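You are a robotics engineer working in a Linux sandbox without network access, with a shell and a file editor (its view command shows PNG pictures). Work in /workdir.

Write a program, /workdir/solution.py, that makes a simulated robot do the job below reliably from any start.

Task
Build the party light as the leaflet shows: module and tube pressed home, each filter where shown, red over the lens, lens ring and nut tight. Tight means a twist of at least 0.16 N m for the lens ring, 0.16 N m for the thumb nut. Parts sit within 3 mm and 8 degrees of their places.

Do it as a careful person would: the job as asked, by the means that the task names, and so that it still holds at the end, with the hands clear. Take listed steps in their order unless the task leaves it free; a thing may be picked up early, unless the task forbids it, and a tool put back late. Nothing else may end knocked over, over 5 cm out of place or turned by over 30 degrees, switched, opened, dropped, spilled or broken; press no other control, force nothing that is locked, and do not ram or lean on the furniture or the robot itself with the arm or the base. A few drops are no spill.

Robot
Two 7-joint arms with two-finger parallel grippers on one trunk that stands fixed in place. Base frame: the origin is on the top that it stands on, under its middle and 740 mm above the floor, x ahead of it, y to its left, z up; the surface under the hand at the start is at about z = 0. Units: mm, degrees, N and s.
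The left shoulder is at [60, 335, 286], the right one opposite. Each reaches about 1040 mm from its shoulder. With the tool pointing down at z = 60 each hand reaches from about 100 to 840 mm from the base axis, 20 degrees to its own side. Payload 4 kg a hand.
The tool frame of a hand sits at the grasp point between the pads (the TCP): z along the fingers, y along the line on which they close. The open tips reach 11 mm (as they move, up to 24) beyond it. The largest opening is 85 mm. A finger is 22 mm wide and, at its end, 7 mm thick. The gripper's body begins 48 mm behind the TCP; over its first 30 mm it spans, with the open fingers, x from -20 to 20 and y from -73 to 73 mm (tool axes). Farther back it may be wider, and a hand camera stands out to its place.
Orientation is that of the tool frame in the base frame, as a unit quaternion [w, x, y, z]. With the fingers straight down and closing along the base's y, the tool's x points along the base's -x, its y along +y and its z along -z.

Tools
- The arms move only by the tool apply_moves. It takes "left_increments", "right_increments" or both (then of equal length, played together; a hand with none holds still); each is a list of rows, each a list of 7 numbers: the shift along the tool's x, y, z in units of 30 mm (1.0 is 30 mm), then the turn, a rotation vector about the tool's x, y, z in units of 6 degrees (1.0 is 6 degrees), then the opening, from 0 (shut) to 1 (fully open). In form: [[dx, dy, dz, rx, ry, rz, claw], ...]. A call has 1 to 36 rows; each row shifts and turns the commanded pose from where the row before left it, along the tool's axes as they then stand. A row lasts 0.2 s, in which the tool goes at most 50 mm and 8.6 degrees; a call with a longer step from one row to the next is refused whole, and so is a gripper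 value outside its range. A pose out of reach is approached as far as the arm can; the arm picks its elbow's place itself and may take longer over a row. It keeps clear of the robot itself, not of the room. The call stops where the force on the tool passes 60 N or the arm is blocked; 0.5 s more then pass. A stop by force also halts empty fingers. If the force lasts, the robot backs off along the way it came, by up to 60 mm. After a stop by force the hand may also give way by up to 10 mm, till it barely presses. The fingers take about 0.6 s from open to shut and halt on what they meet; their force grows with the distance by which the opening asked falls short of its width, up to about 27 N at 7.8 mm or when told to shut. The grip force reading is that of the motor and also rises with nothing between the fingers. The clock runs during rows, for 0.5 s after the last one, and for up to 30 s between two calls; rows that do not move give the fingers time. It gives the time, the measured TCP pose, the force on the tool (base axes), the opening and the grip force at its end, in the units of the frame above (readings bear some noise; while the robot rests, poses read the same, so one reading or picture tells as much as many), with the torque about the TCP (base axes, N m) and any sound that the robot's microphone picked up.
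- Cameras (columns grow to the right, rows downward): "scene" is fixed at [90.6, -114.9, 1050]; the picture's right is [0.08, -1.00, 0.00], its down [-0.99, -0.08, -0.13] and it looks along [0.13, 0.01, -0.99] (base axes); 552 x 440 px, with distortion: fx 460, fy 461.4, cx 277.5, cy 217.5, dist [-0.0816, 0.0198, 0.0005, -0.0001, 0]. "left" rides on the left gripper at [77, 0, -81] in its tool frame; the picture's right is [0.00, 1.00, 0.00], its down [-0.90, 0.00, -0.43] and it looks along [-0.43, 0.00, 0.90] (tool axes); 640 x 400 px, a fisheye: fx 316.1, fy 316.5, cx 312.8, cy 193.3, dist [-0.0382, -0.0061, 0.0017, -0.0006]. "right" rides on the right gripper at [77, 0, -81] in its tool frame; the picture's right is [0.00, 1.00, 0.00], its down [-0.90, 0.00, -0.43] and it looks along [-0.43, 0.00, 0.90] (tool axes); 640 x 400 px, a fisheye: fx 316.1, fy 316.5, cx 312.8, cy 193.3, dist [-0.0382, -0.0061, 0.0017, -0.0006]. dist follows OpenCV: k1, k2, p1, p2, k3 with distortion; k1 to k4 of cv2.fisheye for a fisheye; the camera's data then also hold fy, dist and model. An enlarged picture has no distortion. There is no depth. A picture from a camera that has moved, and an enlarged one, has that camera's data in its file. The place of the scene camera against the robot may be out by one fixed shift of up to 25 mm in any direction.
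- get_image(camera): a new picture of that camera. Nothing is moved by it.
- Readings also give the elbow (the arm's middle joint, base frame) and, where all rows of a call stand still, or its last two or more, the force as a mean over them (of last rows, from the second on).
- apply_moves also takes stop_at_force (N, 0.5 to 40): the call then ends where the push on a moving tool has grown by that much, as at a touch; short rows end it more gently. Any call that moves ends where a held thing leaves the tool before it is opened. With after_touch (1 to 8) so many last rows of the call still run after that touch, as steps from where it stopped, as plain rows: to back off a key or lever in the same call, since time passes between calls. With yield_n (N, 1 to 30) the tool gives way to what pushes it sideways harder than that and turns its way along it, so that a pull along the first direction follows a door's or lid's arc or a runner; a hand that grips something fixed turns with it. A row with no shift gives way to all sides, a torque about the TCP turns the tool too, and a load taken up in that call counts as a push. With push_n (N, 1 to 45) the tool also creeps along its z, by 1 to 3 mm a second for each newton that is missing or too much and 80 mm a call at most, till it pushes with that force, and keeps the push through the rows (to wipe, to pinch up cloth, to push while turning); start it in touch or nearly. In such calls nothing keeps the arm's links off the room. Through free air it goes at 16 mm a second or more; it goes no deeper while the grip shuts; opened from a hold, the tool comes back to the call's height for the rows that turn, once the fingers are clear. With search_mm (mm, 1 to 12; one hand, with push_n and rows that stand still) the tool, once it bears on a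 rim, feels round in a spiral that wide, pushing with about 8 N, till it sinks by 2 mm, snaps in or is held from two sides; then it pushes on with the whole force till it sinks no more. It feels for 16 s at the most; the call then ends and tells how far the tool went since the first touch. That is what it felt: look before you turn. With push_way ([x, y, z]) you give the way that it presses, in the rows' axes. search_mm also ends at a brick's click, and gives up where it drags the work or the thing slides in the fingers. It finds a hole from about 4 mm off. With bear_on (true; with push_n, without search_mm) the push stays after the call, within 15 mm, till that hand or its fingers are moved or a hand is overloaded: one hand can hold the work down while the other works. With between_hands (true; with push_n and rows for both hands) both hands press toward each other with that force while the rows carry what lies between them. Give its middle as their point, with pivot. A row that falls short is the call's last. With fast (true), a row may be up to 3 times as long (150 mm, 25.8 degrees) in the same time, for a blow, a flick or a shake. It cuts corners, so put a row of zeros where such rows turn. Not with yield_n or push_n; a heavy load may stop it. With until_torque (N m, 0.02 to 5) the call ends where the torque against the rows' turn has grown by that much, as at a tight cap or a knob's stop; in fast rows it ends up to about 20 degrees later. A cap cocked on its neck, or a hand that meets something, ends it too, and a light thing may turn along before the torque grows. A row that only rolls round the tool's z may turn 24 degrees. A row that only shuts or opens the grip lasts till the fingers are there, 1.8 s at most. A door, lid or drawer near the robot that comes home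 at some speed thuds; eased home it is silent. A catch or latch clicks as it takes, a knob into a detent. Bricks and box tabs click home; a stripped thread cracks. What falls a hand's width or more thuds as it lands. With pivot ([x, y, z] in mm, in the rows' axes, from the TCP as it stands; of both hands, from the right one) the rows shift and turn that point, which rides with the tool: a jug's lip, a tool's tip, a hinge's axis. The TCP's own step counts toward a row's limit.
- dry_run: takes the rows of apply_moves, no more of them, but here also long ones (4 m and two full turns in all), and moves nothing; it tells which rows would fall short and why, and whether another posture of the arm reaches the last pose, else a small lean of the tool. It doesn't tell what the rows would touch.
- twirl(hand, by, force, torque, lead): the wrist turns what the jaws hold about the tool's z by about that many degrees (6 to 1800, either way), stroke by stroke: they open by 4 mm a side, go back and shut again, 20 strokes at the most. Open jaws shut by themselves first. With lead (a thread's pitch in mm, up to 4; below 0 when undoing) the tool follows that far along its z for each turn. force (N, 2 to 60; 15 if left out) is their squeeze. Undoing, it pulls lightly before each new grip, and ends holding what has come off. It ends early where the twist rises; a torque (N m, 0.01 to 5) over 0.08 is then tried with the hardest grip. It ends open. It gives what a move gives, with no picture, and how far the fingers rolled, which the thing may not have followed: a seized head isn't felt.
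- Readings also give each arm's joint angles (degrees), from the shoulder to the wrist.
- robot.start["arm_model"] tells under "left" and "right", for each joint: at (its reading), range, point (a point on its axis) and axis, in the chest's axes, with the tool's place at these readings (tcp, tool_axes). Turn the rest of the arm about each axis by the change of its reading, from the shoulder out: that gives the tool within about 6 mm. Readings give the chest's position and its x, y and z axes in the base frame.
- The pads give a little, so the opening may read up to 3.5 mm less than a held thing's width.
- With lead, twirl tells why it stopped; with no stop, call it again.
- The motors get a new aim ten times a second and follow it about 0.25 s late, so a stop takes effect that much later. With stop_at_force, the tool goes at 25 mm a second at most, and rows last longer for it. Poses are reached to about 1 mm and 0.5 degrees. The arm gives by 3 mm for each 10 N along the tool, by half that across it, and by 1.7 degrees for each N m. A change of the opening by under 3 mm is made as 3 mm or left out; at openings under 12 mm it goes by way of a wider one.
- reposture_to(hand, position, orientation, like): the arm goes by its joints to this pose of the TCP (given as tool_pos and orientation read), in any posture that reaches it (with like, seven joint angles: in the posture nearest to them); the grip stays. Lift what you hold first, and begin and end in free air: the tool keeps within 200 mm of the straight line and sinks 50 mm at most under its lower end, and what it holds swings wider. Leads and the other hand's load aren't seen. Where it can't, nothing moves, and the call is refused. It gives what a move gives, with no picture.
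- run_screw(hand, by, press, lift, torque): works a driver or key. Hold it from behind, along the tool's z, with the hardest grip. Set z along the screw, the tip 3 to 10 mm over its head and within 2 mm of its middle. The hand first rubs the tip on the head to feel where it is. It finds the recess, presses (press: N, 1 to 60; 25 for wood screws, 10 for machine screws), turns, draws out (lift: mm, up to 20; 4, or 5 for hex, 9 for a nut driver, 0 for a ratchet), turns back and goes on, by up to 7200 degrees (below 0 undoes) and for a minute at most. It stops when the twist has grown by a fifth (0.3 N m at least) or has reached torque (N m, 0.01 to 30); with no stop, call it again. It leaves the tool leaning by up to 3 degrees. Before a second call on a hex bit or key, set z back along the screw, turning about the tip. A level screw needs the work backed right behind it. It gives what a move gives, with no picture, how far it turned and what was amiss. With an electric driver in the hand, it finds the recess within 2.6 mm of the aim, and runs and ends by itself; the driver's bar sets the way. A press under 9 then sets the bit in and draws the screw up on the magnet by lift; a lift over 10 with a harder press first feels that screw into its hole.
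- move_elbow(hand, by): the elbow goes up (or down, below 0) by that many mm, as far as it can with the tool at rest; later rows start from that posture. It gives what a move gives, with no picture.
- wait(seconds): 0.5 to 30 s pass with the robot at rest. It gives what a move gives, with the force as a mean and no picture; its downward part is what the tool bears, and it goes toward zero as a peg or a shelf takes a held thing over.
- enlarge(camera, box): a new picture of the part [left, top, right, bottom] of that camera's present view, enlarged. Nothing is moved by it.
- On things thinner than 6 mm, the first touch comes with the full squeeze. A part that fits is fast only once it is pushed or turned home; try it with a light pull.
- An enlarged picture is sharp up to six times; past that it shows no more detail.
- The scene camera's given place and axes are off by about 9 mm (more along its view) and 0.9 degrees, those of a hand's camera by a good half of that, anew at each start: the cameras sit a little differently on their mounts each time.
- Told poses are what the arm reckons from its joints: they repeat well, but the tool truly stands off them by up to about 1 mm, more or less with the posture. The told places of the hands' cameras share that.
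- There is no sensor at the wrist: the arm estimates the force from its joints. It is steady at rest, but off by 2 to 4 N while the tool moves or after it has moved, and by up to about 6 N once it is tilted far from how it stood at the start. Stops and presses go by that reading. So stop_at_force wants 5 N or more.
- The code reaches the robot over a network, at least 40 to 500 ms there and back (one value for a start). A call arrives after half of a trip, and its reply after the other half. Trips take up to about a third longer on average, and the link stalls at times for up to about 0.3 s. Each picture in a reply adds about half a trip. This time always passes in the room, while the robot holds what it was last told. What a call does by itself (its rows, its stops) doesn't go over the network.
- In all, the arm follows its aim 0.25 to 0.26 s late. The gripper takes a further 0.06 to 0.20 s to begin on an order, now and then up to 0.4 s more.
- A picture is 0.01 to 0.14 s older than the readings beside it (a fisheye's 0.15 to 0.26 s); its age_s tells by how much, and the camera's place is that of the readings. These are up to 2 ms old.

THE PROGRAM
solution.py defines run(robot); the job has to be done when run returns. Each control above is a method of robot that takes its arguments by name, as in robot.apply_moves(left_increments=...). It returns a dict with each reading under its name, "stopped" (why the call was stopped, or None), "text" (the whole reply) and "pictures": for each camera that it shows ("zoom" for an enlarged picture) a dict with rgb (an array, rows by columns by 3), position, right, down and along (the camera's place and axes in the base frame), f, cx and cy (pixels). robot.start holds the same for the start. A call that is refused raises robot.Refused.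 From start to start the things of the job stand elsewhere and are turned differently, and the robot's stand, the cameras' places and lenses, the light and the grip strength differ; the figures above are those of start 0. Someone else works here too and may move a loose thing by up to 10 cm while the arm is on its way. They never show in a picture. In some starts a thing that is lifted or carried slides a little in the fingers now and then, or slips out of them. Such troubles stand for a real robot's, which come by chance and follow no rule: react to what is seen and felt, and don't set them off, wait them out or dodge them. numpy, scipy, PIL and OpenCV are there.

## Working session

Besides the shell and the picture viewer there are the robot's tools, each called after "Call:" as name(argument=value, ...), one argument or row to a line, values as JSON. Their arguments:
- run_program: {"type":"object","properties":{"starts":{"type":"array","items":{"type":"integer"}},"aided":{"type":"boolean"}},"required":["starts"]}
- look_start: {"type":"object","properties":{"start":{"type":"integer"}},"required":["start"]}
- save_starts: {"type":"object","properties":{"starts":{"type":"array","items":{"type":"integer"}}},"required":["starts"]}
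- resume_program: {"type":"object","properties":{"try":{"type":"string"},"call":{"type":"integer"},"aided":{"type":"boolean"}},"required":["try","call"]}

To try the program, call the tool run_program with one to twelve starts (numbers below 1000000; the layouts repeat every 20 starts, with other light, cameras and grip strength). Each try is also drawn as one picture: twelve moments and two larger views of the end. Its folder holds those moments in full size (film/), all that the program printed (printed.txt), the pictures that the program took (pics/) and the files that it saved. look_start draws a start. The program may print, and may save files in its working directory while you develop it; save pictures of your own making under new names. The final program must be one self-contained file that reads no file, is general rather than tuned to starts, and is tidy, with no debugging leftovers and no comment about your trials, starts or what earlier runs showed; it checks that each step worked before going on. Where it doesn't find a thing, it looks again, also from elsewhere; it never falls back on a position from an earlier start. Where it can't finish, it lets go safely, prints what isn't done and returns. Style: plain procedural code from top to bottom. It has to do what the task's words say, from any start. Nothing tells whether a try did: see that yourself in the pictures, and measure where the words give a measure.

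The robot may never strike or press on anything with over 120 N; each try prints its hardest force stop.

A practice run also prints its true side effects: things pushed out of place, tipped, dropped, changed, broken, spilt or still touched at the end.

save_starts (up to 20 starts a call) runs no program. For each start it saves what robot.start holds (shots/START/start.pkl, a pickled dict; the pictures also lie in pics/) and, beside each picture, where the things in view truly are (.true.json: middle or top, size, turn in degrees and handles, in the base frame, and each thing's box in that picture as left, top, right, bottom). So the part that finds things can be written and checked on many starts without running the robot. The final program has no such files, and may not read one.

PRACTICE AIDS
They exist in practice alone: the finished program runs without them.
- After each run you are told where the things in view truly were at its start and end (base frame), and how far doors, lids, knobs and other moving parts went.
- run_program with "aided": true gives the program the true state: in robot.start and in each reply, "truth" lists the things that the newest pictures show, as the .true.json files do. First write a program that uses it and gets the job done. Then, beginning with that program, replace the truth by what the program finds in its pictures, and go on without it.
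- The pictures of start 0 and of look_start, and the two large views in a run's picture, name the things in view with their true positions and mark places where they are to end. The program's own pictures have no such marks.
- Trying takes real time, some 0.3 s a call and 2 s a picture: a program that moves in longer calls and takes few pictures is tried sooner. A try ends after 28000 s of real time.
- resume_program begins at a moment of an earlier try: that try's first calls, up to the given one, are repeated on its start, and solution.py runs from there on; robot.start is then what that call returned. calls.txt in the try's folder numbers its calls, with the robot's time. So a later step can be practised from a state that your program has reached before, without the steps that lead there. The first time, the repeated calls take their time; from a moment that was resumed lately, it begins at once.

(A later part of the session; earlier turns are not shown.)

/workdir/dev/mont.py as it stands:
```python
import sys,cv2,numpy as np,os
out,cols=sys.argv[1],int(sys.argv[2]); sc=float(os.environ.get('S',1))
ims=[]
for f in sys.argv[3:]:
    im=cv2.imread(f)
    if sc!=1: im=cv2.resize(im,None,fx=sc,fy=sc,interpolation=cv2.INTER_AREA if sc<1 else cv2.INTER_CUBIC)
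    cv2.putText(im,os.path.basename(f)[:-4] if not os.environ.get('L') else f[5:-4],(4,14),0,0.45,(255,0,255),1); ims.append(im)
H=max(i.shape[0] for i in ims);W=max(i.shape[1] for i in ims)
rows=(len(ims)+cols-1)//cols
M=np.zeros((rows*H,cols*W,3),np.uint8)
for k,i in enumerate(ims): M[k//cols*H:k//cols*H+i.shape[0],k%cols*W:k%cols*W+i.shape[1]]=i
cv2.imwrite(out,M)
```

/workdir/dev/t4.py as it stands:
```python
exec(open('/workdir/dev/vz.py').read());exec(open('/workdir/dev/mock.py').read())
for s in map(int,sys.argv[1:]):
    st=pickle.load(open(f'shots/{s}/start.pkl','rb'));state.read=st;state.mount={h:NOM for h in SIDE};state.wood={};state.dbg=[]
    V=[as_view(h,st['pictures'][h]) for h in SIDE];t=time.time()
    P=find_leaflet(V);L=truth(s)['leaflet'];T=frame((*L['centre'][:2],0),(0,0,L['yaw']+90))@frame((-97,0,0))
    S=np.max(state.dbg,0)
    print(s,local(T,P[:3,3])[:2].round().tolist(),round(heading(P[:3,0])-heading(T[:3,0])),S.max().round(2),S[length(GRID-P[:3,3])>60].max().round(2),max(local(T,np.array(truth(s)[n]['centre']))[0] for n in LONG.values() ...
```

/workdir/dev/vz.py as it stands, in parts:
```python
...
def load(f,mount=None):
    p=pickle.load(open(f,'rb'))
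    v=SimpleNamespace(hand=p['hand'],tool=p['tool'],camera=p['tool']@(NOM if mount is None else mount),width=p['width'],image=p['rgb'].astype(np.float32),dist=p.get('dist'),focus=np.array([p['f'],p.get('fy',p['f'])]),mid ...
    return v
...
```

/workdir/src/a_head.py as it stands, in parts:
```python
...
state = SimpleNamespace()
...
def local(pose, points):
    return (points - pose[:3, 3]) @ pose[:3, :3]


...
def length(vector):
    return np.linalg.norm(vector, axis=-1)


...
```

```bash
cd /workdir && cat >> dev/t4.py <<'E'
    S2=S*(length(GRID-P[:3,3])>60);i=np.unravel_index(S2.argmax(),S2.shape);print('   ',local(T,GRID[i]),np.argmax([d[i] for d in state.dbg])-90)
E
python3 dev/t4.py 16 36 31 32; S=1 python3 dev/mont.py pics/a.png 3 shots/16/pics/000_{left,right,scene}.png shots/36/pics/000_{left,right,scene}.png
```

```text
16 [6.0, -3.0] -1 2.13 2.04 -114.0
    [176.2  285.67   0.  ] -17
36 [-2.0, 23.0] 0 2.09 1.95 -114.0
    [-10.48 -48.08   0.  ] 50
31 [-1.0, 0.0] 0 2.38 1.93 -48.0
    [ -17. -768.    0.] -2
32 [3.0, -2.0] -1 2.18 1.93 -77.0
    [ -6.1  -62.21   0.  ] 6
```

View /workdir/pics/a.png

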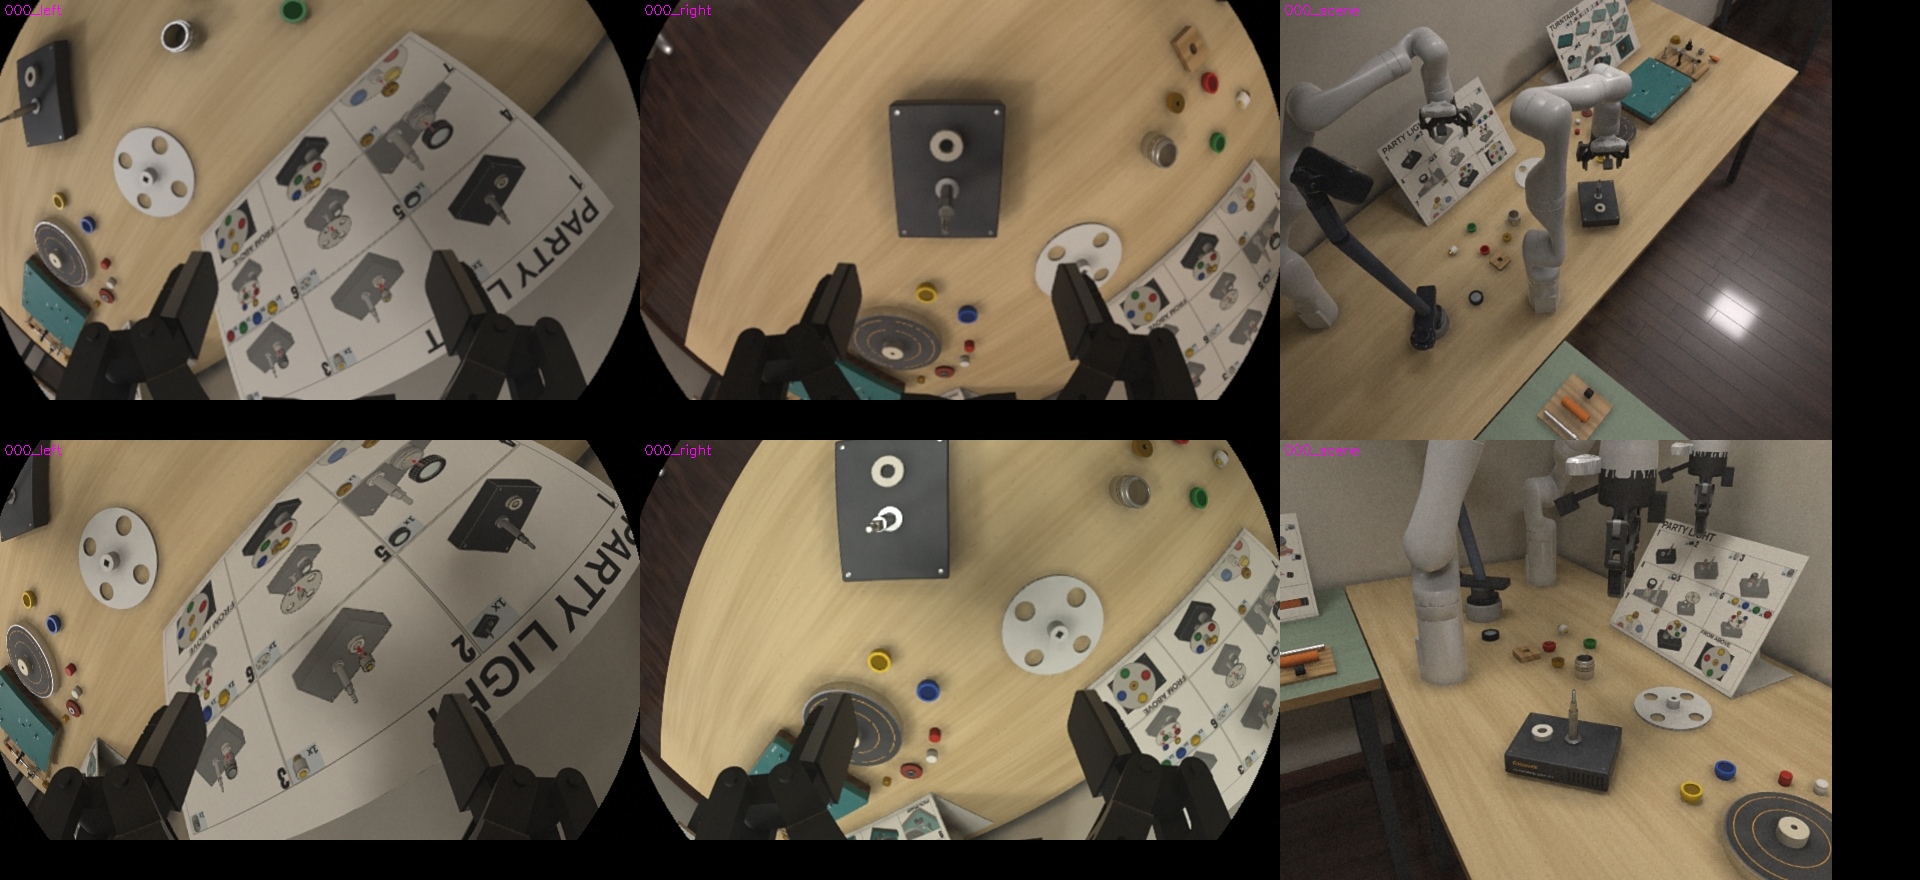

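```bash
cd /workdir && python3 - <<'E'
import pickle
for s in(16,36):
    st=pickle.load(open(f'shots/{s}/start.pkl','rb'));print([ (k,st[k]) for k in st if 'pos' in k or 'joint' in k])
print({j:[x['range'] for x in st['arm_model'][j]['joints']] if 'joints' in st['arm_model'][j] else st['arm_model'][j] for j in('left',)})
E
for r in 015 016 020; do echo ---- $r; sed -n '/^def run/,$p' runs/${r}_start7/solution.py | head -60; cut -c1-210 runs/${r}_start7/printed.txt | head -42; done
```

```text
[('left_tool_pos', [451.7, -85.6, 311.2]), ('left_joint angles', [37.1, 39.5, -22.7, 51.5, 14.2, 91.3, 125.3]), ('right_tool_pos', [334.7, -518.8, 265.9]), ('right_joint angles', [-11.9, 6.1, 25.6, 108.6, -3.0, 65.8, -141.7]), ('chest position', [-0.0, 0.1, 285.7])]
[('left_tool_pos', [540.3, -55.4, 286.4]), ('left_joint angles', [38.7, 45.9, 0.2, 40.8, 0.0, 93.3, 141.4]), ('right_tool_pos', [439.3, -461.7, 284.7]), ('right_joint angles', [25.1, 20.5, 61.2, 95.7, -18.4, 74.8, -140.5]), ('chest position', [-0.0, 0.1, 285.8])]
{'left': {'at': [38.71, 45.93, 0.16, 40.84, -0.05, 93.3, 141.43], 'range': [[-175.0, 175.0], [-126.0, 126.0], [-175.0, 175.0], [2.0, 145.0], [-175.0, 175.0], [-117.0, 117.0], [-175.0, 175.0]], 'point': [[60.0, 330.0, -128.3], [63.4, 334.2, 0.0], [185.3, 244.6, 146.4], [299.3, 145.1, 292.7], [457.9, 10.3, 304.4], [540.5, -55.8, 310.4], [540.3, -55.7, 142.9]], 'axis': [[0.0, 0.0, -1.0], [0.6254, 0.7803, 0.0], [0.5607, -0.4494, 0.6955], [0.6238, 0.7815, 0.0021], [0.7802, -0.6229, 0.0563], [0.6239, 0.7815, 0.0013], [-0.0001, 0.0017, -1.0]], 'slides': [False, False, False, False, False, False, False], 'tcp': [540.3, -55.4, 0.9], 'tool_axes': [[-1.0, 0.0005, 0.0001], [0.0005, 1.0, 0.0017], [-0.0001, 0.0017, -1.0]]}}
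---- 015
def run(robot):
    init(robot);g.claw['left']=0
    h='left';grip(h,0.65);rel(h,[(0,0,-30,0)]*4);mv(h,[330,200,250],down(-20),sync=True)
    repost(h,[330,200,250],down(-20));qq(h)
    h='right'
    W=np.array(truth('filter wheel')['centre'])
    zg=pickv(h,W,24,8,96)
    S=hs(12,0);print(S)
    R=down(83)
    mv(h,S+UP*(zg+170),R)
    mv(h,S+UP*(zg+138),still=3);snap(h,'m0');zoom(h,pose(h)[0]-UP*20,25,'m1');tr('filter wheel')
    for k in range(4):
        r=mv(h,S+UP*(zg+85),step=3,stop_at_force=6,tag='touch');print('z',pose(h)[0][2]-zg);tr('filter wheel')
        if pose(h)[0][2]-zg<98:break
        still(h,5,'search',push_n=8,search_mm=3);print('z',pose(h)[0][2]-zg);tr('filter wheel');break
    zoom(h,pose(h)[0]-UP*20,25,'m2')
    for k in range(4):
        r=rel(h,[(0,0,0,2),(0,0,0,0),(0,0,0,0)],quiet=True);line(h,r,'filter wheel','party light housing')
    r=rel(h,[(0,0,0,-8),(0,0,0,0),(0,0,0,0)],quiet=True);line(h,r,'filter wheel','party light housing')
    grip(h,0.5);rel(h,[(0,0,-30,0)]*2+[(0,0,0,0)]*2);zoom(h,S+UP*110,50,'m3');tr('filter wheel','party light housing')
grip [ 306.6 -128.4   94. ] F [-1.0, 0.6, 0.3] M [-0.22, -0.06, -0.02] w 55.7 0.0 t 236.2 None []
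 [ 307.  -128.1  214.4] F [1.2, -0.5, -0.3] M [0.03, 0.26, 0.02] w 55.7 0.0 t 237.7 None []
 err [ 0.7 -0.1 -1.2] [-0.27 -0.19 -0.08] [330.7 199.9 248.8] F [-0.2, -0.1, -0.3] M [-0.03, 0.01, 0.01] w 55.7 0.1 t 240.9 None []
repost [330.2 199.9 250.7] F [1.2, 1.7, -0.1] M [-0.41, 0.29, -0.06] w 55.7 0.1 t 246.2 None []
     q [ 29.9   2.8   4.7 114.9  -0.3  62.3  -5.1] model [ 25.71   2.92   0.   114.76   0.    62.32  -5.67]
 err [-0.1  1.  -0.3] [ 0.09 -0.08 -0.16] [ 268.9 -291.   199.7] F [-0.5, -0.8, 0.1] M [-0.13, -0.16, -0.26] w 40.5 0.0 t 248.2 None []
 err [ 0.7   0.2  18.29] [ 0.08  0.09 -0.08] [ 269.7 -291.8   80.4] F [-0.5, 0.2, -1.1] M [-0.08, -0.2, -0.24] w 40.5 0.1 t 250.4 None ['right hand out of reach, approached as far as the arm can: row 4 (row 4: 
 err [ 1.7   0.1  45.79] [-0.01  0.16 -0.08] [ 270.7 -291.9   77.9] F [0.3, 0.3, -0.9] M [-0.05, -0.01, -0.11] w 40.5 0.1 t 251.2 None ['right hand out of reach, approached as far as the arm can: row 1 (row 1: 
grip [ 270.7 -291.8   77.9] F [0.0, 0.3, -0.8] M [-0.05, -0.03, -0.1] w 0.0 29.4 t 252.5 None []
 err [-0.9   0.4  -0.41] [-0.09  0.08 -0.08] [ 268.1 -291.6  201.7] F [-1.3, 0.0, -1.5] M [-0.16, -0.27, -0.37] w 0.0 29.2 t 254.0 None []
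[ 257.09 -122.54    0.  ]
 err [-0.29  0.64 -0.31] [-0.18 -0.31 -0.03] [ 256.8 -121.9  201.8] F [-0.8, 0.1, -0.6] M [-0.04, -0.09, -0.07] w 0.0 28.9 t 255.9 None []
 err [-0.69  0.44  0.59] [-0.25 -0.07 -0.11] [ 256.4 -122.1  170.7] F [-0.1, 0.6, 0.0] M [-0.21, -0.11, -0.05] w 0.0 29.1 t 257.4 None []
    filter wheel ([269.0, -292.0, 12.0], -174.0, 0, [0.0, 24.0])
touch err [ 0.01  0.34 38.99] [-0.25 -0.07 -0.11] [ 257.1 -122.2  156.1] F [-1.2, 1.6, 0.2] M [-0.17, -0.36, -0.14] w 0.0 29.1 t 260.0 stopped in row 7 (right hand): the force on the tool changed by as much as 
z 123.99274737742975
    filter wheel ([269.0, -292.0, 12.0], -174.0, 0, [0.0, 24.0])
search [ 260.9 -121.5  155.9] F [-3.0, 5.4, 6.6] M [-0.08, -0.64, -0.18] w 0.0 29.3 t 277.0 None ['the right tool went since the first touch: [3.9, 0.7, 0.0]']
z 123.79274737742976
    filter wheel ([269.0, -292.0, 12.0], -174.0, 0, [0.0, 24.0])
yaw 80.9 z 155.9 Fz 7.5 Mz -0.27 w 0.0 [(-174.0, 0.0), (173.0, 0.0)] []
yaw 79.0 z 156.0 Fz 7.7 Mz -0.19 w 0.0 [(-174.0, 0.0), (173.0, 0.0)] []
yaw 76.9 z 156.0 Fz 7.5 Mz -0.18 w 0.0 [(-174.0, 0.0), (173.0, 0.0)] []
yaw 74.8 z 156.0 Fz 9.2 Mz -0.15 w 0.0 [(-174.0, 0.0), (173.0, 0.0)] []
yaw 82.8 z 155.9 Fz 9.8 Mz -0.32 w 0.0 [(-174.0, 0.0), (173.0, 0.0)] []
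grip [ 261.6 -123.   155.9] F [-1.0, 0.9, -0.7] M [-0.16, -0.15, -0.31] w 42.3 0.1 t 285.2 None []
 [ 260.2 -124.2  212.1] F [-0.6, -0.4, -1.0] M [0.02, -0.16, -0.17] w 42.3 0.0 t 286.6 None []
    filter wheel ([269.0, -292.0, 12.0], -174.0, 0, [0.0, 24.0])
    party light housing ([269.0, -124.0, 66.0], 173.0, 0, [0.0, 132.0])
---- 016
def run(robot):
    init(robot);g.claw['left']=0
    h='left';grip(h,0.65);rel(h,[(0,0,-30,0)]*4);mv(h,[330,-100,250],down(-20),sync=True)
    repost(h,[330,-100,250],down(-20));qq(h);mv('right',[200,-600,330],down(0))
    W=np.array(truth('filter wheel')['centre'])
    zg=pickv(h,W,24,8,-84)
    S=hs(12,0);print(S)
    R=down(-97)
    mv(h,S+UP*(zg+170),R)
    mv(h,S+UP*(zg+138),still=3);snap(h,'m0');zoom(h,pose(h)[0]-UP*20,25,'m1');tr('filter wheel')
    for k in range(4):
        r=mv(h,S+UP*(zg+85),step=3,stop_at_force=6,tag='touch');print('z',pose(h)[0][2]-zg);tr('filter wheel')
        if pose(h)[0][2]-zg<98:break
        still(h,5,'search',push_n=8,search_mm=3);print('z',pose(h)[0][2]-zg);tr('filter wheel');break
    zoom(h,pose(h)[0]-UP*20,25,'m2')
    for k in range(4):
        r=rel(h,[(0,0,0,2),(0,0,0,0),(0,0,0,0)],quiet=True);line(h,r,'filter wheel','party light housing')
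    r=rel(h,[(0,0,0,-8),(0,0,0,0),(0,0,0,0)],quiet=True);line(h,r,'filter wheel','party light housing')
    grip(h,0.5);rel(h,[(0,0,-30,0)]*2+[(0,0,0,0)]*2);zoom(h,S+UP*110,50,'m3');tr('filter wheel','party light housing')
grip [ 306.6 -128.4   94. ] F [-1.0, 0.6, 0.3] M [-0.22, -0.06, -0.02] w 55.7 0.0 t 236.2 None []
 [ 307.  -128.1  214.4] F [1.2, -0.5, -0.3] M [0.03, 0.26, 0.02] w 55.7 0.0 t 237.7 None []
 err [-0.4 -0.7 -0.5] [-0.27 -0.19  0.28] [ 329.6 -100.7  249.5] F [-0.3, 1.4, 0.4] M [-0.35, 0.05, 0.02] w 55.7 0.1 t 239.9 None []
repost [ 329.3 -100.5  250.7] F [0.8, 0.8, 0.9] M [-0.24, 0.27, 0.04] w 55.7 0.1 t 244.4 None []
     q [ 57.8  29.6  -0.1  77.3   0.2  73.2 -38.1] model [ 58.07  29.62   0.    77.33   0.16  73.23 -38.19]
 err [-0.9 -0.4 -0.6] [0.23 0.34 0.34] [ 199.1 -600.4  329.4] F [0.6, -0.5, -0.9] M [0.18, 0.01, -0.16] w 85.1 0.0 t 247.4 None []
 err [-0.8 -0.7 -0.9] [-0.24 -0.09  0.16] [ 268.2 -292.7  199.1] F [-0.9, 0.2, -0.6] M [-0.1, 0.01, 0.13] w 39.6 0.1 t 249.9 None []
 err [ 0.   -0.3  -1.31] [ 0.01 -0.16  0.09] [ 269.  -292.3   60.8] F [1.3, 1.2, 0.6] M [-0.23, 0.13, 0.03] w 39.6 0.0 t 251.4 None []
 err [ 0.3  -0.2  -0.71] [0.   0.   0.09] [ 269.3 -292.2   31.4] F [0.7, 1.5, 0.7] M [-0.36, 0.2, -0.03] w 39.6 0.1 t 252.9 None []
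grip [ 269.2 -292.2   31.7] F [0.4, 1.9, 0.8] M [-0.31, 0.11, -0.03] w 24.8 39.7 t 254.1 None []
 err [-0.6   0.   -0.91] [-0.08 -0.09  0.09] [ 268.4 -292.   201.2] F [-0.3, 0.6, -1.6] M [-0.23, -0.02, 0.07] w 24.8 39.7 t 255.8 None []
[ 257.09 -122.54    0.  ]
 err [-0.19 -0.26 -0.11] [-0.08  0.09 -0.35] [ 256.9 -122.8  202. ] F [0.6, 0.0, -0.1] M [-0.21, 0.3, 0.01] w 24.8 40.3 t 257.6 None []
 err [-0.09 -0.36 -0.81] [-0.08  0.09 -0.35] [ 257.  -122.9  169.3] F [-0.1, 0.5, 0.4] M [-0.15, 0.15, -0.04] w 24.8 39.7 t 259.0 None []
    filter wheel ([257.0, -123.0, 150.0], 173.0, 0, [138.0, 162.0])
touch err [-0.19  0.14 11.29] [-0.08  0.09 -0.35] [ 256.9 -122.4  128.4] F [-1.2, 1.8, 0.8] M [-0.28, -0.04, 0.07] w 24.8 39.8 t 263.5 stopped in row 17 (left hand): the force on the tool changed by as much as 
z 96.29274737742976
    filter wheel ([257.0, -122.0, 109.0], 173.0, 0, [97.0, 121.0])
yaw -99.0 z 128.4 Fz 0.8 Mz 0.04 w 24.8 [(171.0, 97.0), (173.0, 0.0)] []
yaw -100.8 z 128.4 Fz 1.3 Mz 0.13 w 24.8 [(169.0, 97.0), (173.0, 0.0)] []
yaw -102.6 z 128.4 Fz 0.6 Mz 0.18 w 24.8 [(168.0, 97.0), (173.0, 0.0)] []
yaw -105.0 z 128.4 Fz 0.5 Mz 0.55 w 24.8 [(166.0, 97.0), (173.0, 0.0)] []
yaw -97.4 z 128.4 Fz 0.1 Mz 0.04 w 24.8 [(174.0, 97.0), (173.0, 0.0)] []
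grip [ 257.  -122.4  128.4] F [-0.4, 0.5, -0.1] M [-0.1, 0.18, 0.03] w 42.8 0.0 t 271.0 None []
 [ 257.3 -122.7  188.2] F [-0.9, 1.6, -0.8] M [-0.38, 0.04, 0.11] w 42.8 0.1 t 272.6 None []
    filter wheel ([257.0, -122.0, 109.0], 174.0, 0, [97.0, 121.0])
    party light housing ([269.0, -124.0, 66.0], 173.0, 0, [0.0, 132.0])
---- 020
def run(robot):
    init(robot);h='right';g.claw[h]=0.0
    grip(h,0.45);rel(h,[(0,0,0,20)]*3+[(0,0,0,0)],quiet=True)
    for k in range(3):
        t=time.time()
        r=note(robot.twirl(hand=h,by=1080,force=15,lead=1,torque=0.25));say(r,h,'twirl');tr('thumb nut','filter wheel');print(time.time()-t, yawof(h))
    zoom(h,pose(h)[0]-UP*25,35,'n2')
    grip(h,0)
    for j in range(8):
        r=rel(h,[(0,0,0,2),(0,0,0,0),(0,0,0,0)],quiet=True);line(h,r,'thumb nut','party light housing')
grip [ 257.  -122.6  153.1] F [0.0, 1.0, -0.1] M [-0.17, -0.07, -0.37] w 38.0 0.1 t 376.0 None []
twirl [ 256.5 -121.9  150.7] F [-0.1, -0.5, -1.2] M [-0.04, -0.17, -0.35] w 42.1 0.1 t 439.5 None ['fingers rolled: 870.0', 'strokes: 6']
    thumb nut ([257.0, -122.0, 132.0], 135.0, 0, [124.0, 140.0])
    filter wheel ([257.0, -122.0, 109.0], 173.0, 0, [97.0, 121.0])
61.37792253494263 -104.70122007710192
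twirl [ 256.  -122.4  148.6] F [-0.2, 1.2, -0.2] M [-0.34, -0.17, -0.3] w 42.3 0.0 t 511.1 None ['fingers rolled: 910.0', 'strokes: 6']
    thumb nut ([257.0, -122.0, 129.0], -55.0, 0, [121.0, 137.0])
    filter wheel ([257.0, -122.0, 109.0], 173.0, 0, [97.0, 121.0])
74.57904386520386 -115.32027317894153
twirl [ 255.6 -122.8  148.6] F [-1.6, 0.3, -0.8] M [-0.18, -0.6, -0.11] w 42.3 0.0 t 532.1 the twist at the wrist rose to the torque asked for ['fingers rolled: 11.0', 'strokes: 2', 'stopped: the twist at the w
    thumb nut ([257.0, -122.0, 129.0], -75.0, 0, [121.0, 137.0])
    filter wheel ([257.0, -122.0, 109.0], 173.0, 0, [97.0, 121.0])
15.121247291564941 46.51759747437841
grip [ 255.7 -122.8  148.6] F [-1.8, 0.4, -0.5] M [-0.19, -0.63, -0.12] w 28.1 39.8 t 533.7 None []
yaw 44.9 z 148.6 Fz -0.8 Mz 0.1 w 28.1 [(-76.0, 121.0), (173.0, 0.0)] []
yaw 43.1 z 148.6 Fz -1.3 Mz -0.02 w 28.1 [(-77.0, 121.0), (173.0, 0.0)] []
yaw 41.2 z 148.6 Fz -0.6 Mz 0.18 w 28.1 [(-78.0, 121.0), (173.0, 0.0)] []
yaw 39.3 z 148.6 Fz -0.5 Mz 0.19 w 28.3 [(-79.0, 121.0), (173.0, 0.0)] []
yaw 37.8 z 148.6 Fz -0.7 Mz 0.38 w 28.3 [(-79.0, 121.0), (173.0, 0.0)] []
yaw 35.4 z 148.6 Fz -0.6 Mz 0.35 w 28.3 [(-79.0, 121.0), (173.0, 0.0)] []
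yaw 33.4 z 148.5 Fz -0.7 Mz 0.31 w 28.8 [(-79.0, 121.0), (173.0, 0.0)] []
yaw 31.5 z 148.5 Fz -0.2 Mz 0.22 w 28.8 [(-79.0, 121.0), (173.0, 0.0)] []
```

```bash
cd /workdir && for r in 013 014 019; do echo ---- $r; sed -n '/^def run/,$p' runs/${r}_start7/solution.py | head -40; cut -c1-150 runs/${r}_start7/printed.txt | tail -32; done; grep -n "def line" -A8 runs/019_start7/solution.py
```

```text
---- 013
def run(robot):
    init(robot);g.claw['left']=0
    h='left';S=np.array([305.8,-128.8,0])
    grip(h,0.62);rel(h,[(0,0,-6,0)]);grip(h,0)
    for k in range(22):
        r=rel(h,[(0,0,0,1 if k<10 else 3)]+[(0,0,0,0)]*2,quiet=True);line(h,r,'lens ring','lens tube','party light housing')
grip [ 306.6 -128.6   91.5] F [-0.4, -0.4, 0.9] M [0.09, 0.0, 0.09] w 53.1 0.0 t 136.4 None []
 [ 307.6 -128.7   98. ] F [0.5, 0.1, 0.3] M [-0.08, 0.16, -0.1] w 53.1 0.1 t 137.2 None []
grip [ 305.9 -127.4   97.8] F [-0.9, 3.1, 1.5] M [0.07, 0.32, -0.07] w 44.4 40.1 t 138.8 None []
yaw 53.7 z 97.8 Fz 1.7 Mz 0.0 w 44.4 [(-141.0, 76.0), (-74.0, 40.0), (173.0, 0.0)] []
yaw 52.9 z 97.8 Fz 2.1 Mz 0.06 w 44.4 [(-142.0, 76.0), (-74.0, 40.0), (173.0, 0.0)] []
yaw 52.0 z 97.8 Fz 1.6 Mz 0.15 w 44.4 [(-142.0, 76.0), (-74.0, 40.0), (173.0, 0.0)] []
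yaw 50.9 z 97.8 Fz 1.6 Mz 0.03 w 44.4 [(-144.0, 76.0), (-74.0, 40.0), (173.0, 0.0)] []
yaw 50.1 z 97.8 Fz 1.8 Mz 0.14 w 44.4 [(-144.0, 76.0), (-74.0, 40.0), (173.0, 0.0)] []
yaw 48.8 z 97.8 Fz 1.6 Mz 0.02 w 44.4 [(-146.0, 76.0), (-74.0, 40.0), (173.0, 0.0)] []
yaw 47.8 z 97.8 Fz 1.5 Mz -0.02 w 44.4 [(-146.0, 76.0), (-74.0, 40.0), (173.0, 0.0)] []
yaw 46.9 z 97.7 Fz 0.8 Mz 0.01 w 44.4 [(-147.0, 76.0), (-74.0, 40.0), (173.0, 0.0)] []
yaw 45.9 z 97.7 Fz 1.3 Mz 0.1 w 44.4 [(-148.0, 76.0), (-74.0, 40.0), (173.0, 0.0)] []
yaw 44.7 z 97.7 Fz 1.6 Mz 0.1 w 44.4 [(-150.0, 76.0), (-74.0, 40.0), (173.0, 0.0)] []
yaw 41.8 z 97.7 Fz 1.7 Mz 0.02 w 44.4 [(-152.0, 76.0), (-74.0, 40.0), (173.0, 0.0)] []
yaw 39.0 z 97.7 Fz 1.3 Mz 0.01 w 44.4 [(-155.0, 76.0), (-74.0, 40.0), (173.0, 0.0)] []
yaw 35.9 z 97.6 Fz 1.3 Mz 0.04 w 44.4 [(-158.0, 76.0), (-74.0, 40.0), (173.0, 0.0)] []
yaw 32.8 z 97.6 Fz 1.0 Mz 0.1 w 44.4 [(-162.0, 76.0), (-74.0, 40.0), (173.0, 0.0)] []
yaw 29.9 z 97.6 Fz 0.9 Mz 0.11 w 44.4 [(-165.0, 76.0), (-74.0, 40.0), (173.0, 0.0)] []
yaw 26.8 z 97.5 Fz 1.1 Mz 0.05 w 44.4 [(-168.0, 76.0), (-74.0, 40.0), (173.0, 0.0)] []
yaw 23.7 z 97.5 Fz 0.8 Mz 0.11 w 44.4 [(-171.0, 76.0), (-74.0, 40.0), (173.0, 0.0)] []
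yaw 20.7 z 97.5 Fz 0.8 Mz 0.0 w 44.4 [(-174.0, 76.0), (-74.0, 40.0), (173.0, 0.0)] []
yaw 17.9 z 97.5 Fz 0.6 Mz 0.03 w 44.4 [(-177.0, 76.0), (-74.0, 40.0), (173.0, 0.0)] []
yaw 14.9 z 97.4 Fz 0.4 Mz 0.1 w 44.4 [(-180.0, 76.0), (-74.0, 40.0), (173.0, 0.0)] []
yaw 11.8 z 97.4 Fz -0.3 Mz -0.03 w 44.4 [(177.0, 76.0), (-74.0, 40.0), (173.0, 0.0)] []
yaw 8.9 z 97.4 Fz -0.1 Mz 0.04 w 44.4 [(174.0, 76.0), (-74.0, 40.0), (173.0, 0.0)] []
---- 014
def run(robot):
    init(robot);g.claw['left']=0
    h='left';S=np.array([305.8,-128.8,0])
    n=0
    for s in range(8):
        while yawof(h)>-55:
            a=10 if n==0 else 2
            r=rel(h,[(0,0,a/360*2,a)],quiet=True)
            if n or r[h+'_moment'][2]>0.2 or yawof(h)<-55:line(h,r,'lens ring','lens tube','party light housing')
            if n or r[h+'_moment'][2]>0.25:n+=1
            if n>14:break
        if n>14:break
        grip(h,0.62);rel(h,[(0,0,0,-(50-yawof(h))/5)]*5,quiet=True);grip(h,0);qq(h)
yaw -61.1 z 97.4 Fz 0.3 Mz 0.03 w 44.4 [(104.0, 75.0), (-115.0, 40.0), (173.0, 0.0)] []
grip [ 306.7 -128.6   97.3] F [-0.5, 0.7, -0.3] M [-0.23, 0.01, -0.01] w 53.1 0.0 t 173.1 None ['heard: snap']
grip [ 306.1 -128.5   97.8] F [-2.2, 3.3, 2.0] M [-0.11, 0.23, 0.05] w 44.4 39.8 t 177.3 None []
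     q [ 99.7  65.8  81.8  89.5 -65.7  83.  -63.5] model [  61.57   40.87    0.     87.9    -0.44   51.25 -111.35]
yaw -60.0 z 97.4 Fz 2.7 Mz 0.25 w 44.4 [(-6.0, 75.0), (-115.0, 40.0), (173.0, 0.0)] []
grip [ 305.8 -128.4   97.4] F [-1.2, 1.2, 0.1] M [-0.25, -0.09, 0.18] w 53.1 0.1 t 188.2 None []
grip [ 306.  -128.2   96.5] F [-1.8, 2.6, 1.7] M [-0.22, 0.14, 0.02] w 44.4 39.5 t 192.2 None []
     q [ 99.8  66.5  82.7  89.8 -66.5  83.6 -62.9] model [  61.57   40.95    0.     88.04   -0.44   51.03 -111.19]
yaw 19.7 z 96.4 Fz 0.3 Mz 0.23 w 44.4 [(-36.0, 75.0), (-115.0, 40.0), (173.0, 0.0)] []
yaw -60.0 z 96.0 Fz 1.9 Mz 0.02 w 44.4 [(-116.0, 75.0), (-115.0, 40.0), (173.0, 0.0)] []
grip [ 306.  -128.3   96. ] F [0.0, 0.9, -0.4] M [-0.19, 0.11, 0.01] w 53.1 0.0 t 203.1 None []
grip [ 306.  -128.1   95.3] F [-2.1, 0.7, 0.9] M [0.02, 0.12, 0.01] w 44.4 39.3 t 207.3 None []
     q [ 99.9  67.5  83.9  89.7 -67.5  84.7 -62.3] model [  61.56   41.11    0.     87.98   -0.43   51.04 -111.09]
yaw -59.8 z 94.8 Fz 3.8 Mz 0.2 w 44.4 [(134.0, 74.0), (-115.0, 40.0), (173.0, 0.0)] []
grip [ 306.  -128.7   93.6] F [-0.2, 1.1, 0.6] M [-0.28, 0.08, -0.01] w 53.1 0.1 t 217.9 None []
grip [ 306.3 -128.2   94.6] F [-0.5, 3.3, 2.1] M [-0.18, 0.34, -0.04] w 43.9 39.1 t 222.2 None []
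     q [ 99.8  68.3  84.8  89.8 -68.5  85.8 -61.8] model [  61.33   41.14    0.     88.08   -0.88   50.82 -110.68]
yaw 40.5 z 94.6 Fz 3.0 Mz 0.35 w 43.9 [(125.0, 74.0), (-116.0, 40.0), (173.0, 0.0)] []
yaw 38.4 z 94.6 Fz 3.6 Mz 0.32 w 43.9 [(123.0, 74.0), (-116.0, 40.0), (173.0, 0.0)] []
yaw 36.5 z 94.5 Fz 3.9 Mz 0.21 w 43.9 [(122.0, 74.0), (-116.0, 40.0), (173.0, 0.0)] []
yaw 34.6 z 94.4 Fz 3.4 Mz 0.32 w 43.9 [(122.0, 74.0), (-116.0, 40.0), (173.0, 0.0)] []
yaw 32.7 z 94.4 Fz 1.8 Mz 0.47 w 43.7 [(121.0, 74.0), (-117.0, 40.0), (173.0, 0.0)] []
yaw 30.9 z 94.4 Fz 1.4 Mz 0.54 w 43.7 [(119.0, 74.0), (-118.0, 40.0), (173.0, 0.0)] []
yaw 29.0 z 94.4 Fz 3.7 Mz 0.47 w 43.7 [(118.0, 74.0), (-119.0, 40.0), (173.0, 0.0)] []
yaw 26.7 z 94.4 Fz 1.4 Mz 0.54 w 43.7 [(116.0, 74.0), (-121.0, 40.0), (173.0, 0.0)] []
yaw 25.0 z 94.3 Fz 1.4 Mz 0.49 w 43.7 [(115.0, 74.0), (-122.0, 40.0), (173.0, 0.0)] []
yaw 22.8 z 94.3 Fz 0.6 Mz 0.55 w 43.7 [(113.0, 74.0), (-124.0, 40.0), (173.0, 0.0)] []
yaw 20.6 z 94.3 Fz 0.9 Mz 0.46 w 43.7 [(111.0, 74.0), (-126.0, 40.0), (173.0, 0.0)] []
yaw 18.8 z 94.3 Fz 0.1 Mz 0.62 w 43.7 [(110.0, 74.0), (-128.0, 40.0), (173.0, 0.0)] []
yaw 16.7 z 94.3 Fz 0.1 Mz 0.54 w 43.7 [(108.0, 74.0), (-130.0, 40.0), (173.0, 0.0)] []
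yaw 14.9 z 94.3 Fz 0.0 Mz 0.44 w 43.7 [(106.0, 74.0), (-131.0, 40.0), (173.0, 0.0)] []
yaw 12.7 z 94.3 Fz 0.4 Mz 0.43 w 43.7 [(104.0, 74.0), (-133.0, 40.0), (173.0, 0.0)] []
---- 019
def run(robot):
    init(robot);h='left';g.claw[h]=0.0
    mv(h,pose(h)[0]+UP*120,sync=True)
    mv(h,[380,150,330],down(-30));mv(h,[300,620,330],down(20))
    h='right'
    a=np.radians(173)
    def hs(x,y,z): return np.array([257-12*np.cos(a)+x*np.cos(a)-y*np.sin(a),-122.5-12*np.sin(a)+x*np.sin(a)+y*np.cos(a),z])
    mv(h,[350,-300,330],down(30),sync=True)
    mv(h,[275,100,300],down(60))
    zg=pickv(h,[211,250],28,4,60);tr('thumb nut')
    S=hs(12,0,0)
    mv(h,S+UP*(zg+170),down(105))
    mv(h,S+UP*(zg+138),still=3);zoom(h,pose(h)[0]-UP*25,35,'n1');tr('thumb nut')
    r=mv(h,S+UP*(zg+115),step=3,stop_at_force=6,tag='touch');print('z',pose(h)[0][2]-zg,zg);tr('thumb nut')
    zoom(h,pose(h)[0]-UP*25,35,'n2')
    r=rel(h,[(0,0,1.5,0),(0,0,0,0),(0,0,0,0)]);tr('thumb nut')
    for k in range(3):
        for j in range(3):
            r=rel(h,[(0,0,0,20),(0,0,0,20),(0,0,0,0),(0,0,0,0)],quiet=True);line(h,r,'thumb nut')
        grip(h,0.45);rel(h,[(0,0,0,-20)]*6+[(0,0,0,0)],quiet=True);grip(h,0);tr('thumb nut')
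 err [-0.3 -0.4 -0.4] [-0.08 -0.31 -0.26] [210.7 249.6 199.6] F [-1.0, -0.5, -1.0] M [-0.11, -0.29, -0.28] w 43.9 0.1 t 331.7 None []
 err [-0.1  -0.6   0.28] [-0.04 -0.16 -0.16] [210.9 249.4  58.1] F [-0.2, -0.5, -1.6] M [0.01, -0.23, -0.24] w 43.9 0.0 t 333.9 None []
 err [-0.2  -0.4  -0.12] [-0.04 -0.16 -0.16] [210.8 249.6  27.7] F [-1.2, -0.1, 0.5] M [-0.05, -0.34, -0.24] w 43.9 0.0 t 335.3 None []
grip [210.8 249.6  27.7] F [-1.0, -0.1, 0.6] M [-0.04, -0.33, -0.26] w 28.3 39.6 t 336.6 None []
 err [-0.9   0.3  -0.02] [-0.04 -0.16 -0.16] [210.1 250.3 197.8] F [-0.5, -0.5, -1.2] M [-0.05, -0.23, -0.2] w 28.3 39.8 t 338.4 None []
    thumb nut ([211.0, 250.0, 179.0], -123.0, 1, [170.0, 187.0])
 err [-0.2  -0.6   0.08] [-0.02  0.16 -0.11] [ 256.8 -123.1  197.9] F [-0.3, 0.8, -1.9] M [-0.11, 0.06, -0.07] w 28.3 39.3 t 341.0 None []
 err [-0.2  -0.1   0.18] [0.   0.   0.05] [ 256.8 -122.6  166. ] F [-1.4, -0.6, -1.2] M [0.22, -0.35, -0.15] w 28.3 39.8 t 342.4 None []
    thumb nut ([257.0, -122.0, 147.0], -78.0, 1, [139.0, 156.0])
touch err [ 0.   -0.1  11.48] [ 0.09 -0.07  0.05] [ 257.  -122.6  154.3] F [-0.1, -1.4, 1.6] M [0.22, -0.2, -0.29] w 28.3 39.7 t 344.5 stopped in row 
z 126.479148358076 27.820851641924015
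    thumb nut ([257.0, -122.0, 135.0], -78.0, 0, [127.0, 143.0])
 [ 257.  -122.6  154.3] F [-0.8, -1.7, 4.3] M [0.21, -0.23, -0.29] w 28.3 40.1 t 346.0 None []
    thumb nut ([257.0, -122.0, 135.0], -78.0, 0, [127.0, 143.0])
yaw 64.8 z 153.7 Fz 4.0 Mz -0.21 w 28.1 [(-117.0, 127.0)] []
yaw 24.7 z 153.6 Fz 1.5 Mz -0.22 w 28.1 [(-157.0, 127.0)] []
yaw -15.2 z 153.5 Fz 3.4 Mz -0.11 w 28.1 [(163.0, 127.0)] []
grip [ 256.7 -122.4  152.5] F [0.4, -0.6, 0.5] M [0.08, -0.03, -0.15] w 38.0 0.0 t 351.6 None []
grip [ 256.8 -122.7  152.8] F [-1.3, -0.1, -1.2] M [-0.13, -0.1, -0.11] w 28.1 39.8 t 355.0 None []
    thumb nut ([257.0, -122.0, 135.0], 163.0, 0, [127.0, 143.0])
yaw 65.0 z 152.4 Fz -0.1 Mz -0.27 w 28.1 [(123.0, 127.0)] []
yaw 24.8 z 152.3 Fz 0.2 Mz -0.38 w 28.1 [(83.0, 127.0)] []
yaw -15.1 z 152.5 Fz -0.9 Mz -0.07 w 28.1 [(43.0, 127.0)] []
grip [ 256.9 -122.8  152.9] F [-0.3, -0.4, -1.2] M [-0.06, -0.23, -0.14] w 38.0 0.0 t 360.6 None []
grip [ 256.8 -122.5  152.6] F [-2.3, 0.1, -0.8] M [-0.32, -0.24, -0.3] w 28.1 39.4 t 364.2 None []
    thumb nut ([257.0, -122.0, 135.0], 43.0, 0, [127.0, 143.0])
yaw 65.0 z 152.5 Fz -1.7 Mz -0.13 w 28.1 [(4.0, 127.0)] []
yaw 25.0 z 152.3 Fz -1.4 Mz -0.2 w 28.1 [(-36.0, 126.0)] []
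yaw -14.9 z 152.2 Fz -0.1 Mz -0.21 w 28.1 [(-76.0, 126.0)] []
grip [ 256.6 -122.5  152.8] F [0.5, 0.8, 0.1] M [-0.3, 0.08, -0.17] w 38.0 0.2 t 371.7 None []
grip [ 257.  -122.6  153.1] F [0.7, 1.9, -1.0] M [-0.22, -0.05, -0.36] w 28.1 40.0 t 375.0 None []
    thumb nut ([257.0, -122.0, 134.0], -76.0, 0, [126.0, 142.0])
143:def line(h,r,*names):
144-    T=truth();extra=[l for l in r['text'].split('\n') if l.startswith(('heard','stopped'))]
145-    print(f"yaw {yawof(h):.1f} z {r[h+'_tool_pos'][2]} Fz {r[h+'_wrist_force'][2]} Mz {r[h+'_moment'][2]} w {r[h+'_width']}",[(T[n]['yaw'],T[n]['foot_top_z'][0]) for n in names if n in T],[e[:60] for e in extra])
146-def run(robot):
147-    init(robot);h='left';g.claw[h]=0.0
148-    mv(h,pose(h)[0]+UP*120,sync=True)
149-    mv(h,[380,150,330],down(-30));mv(h,[300,620,330],down(20))
150-    h='right'
151-    a=np.radians(173)
```

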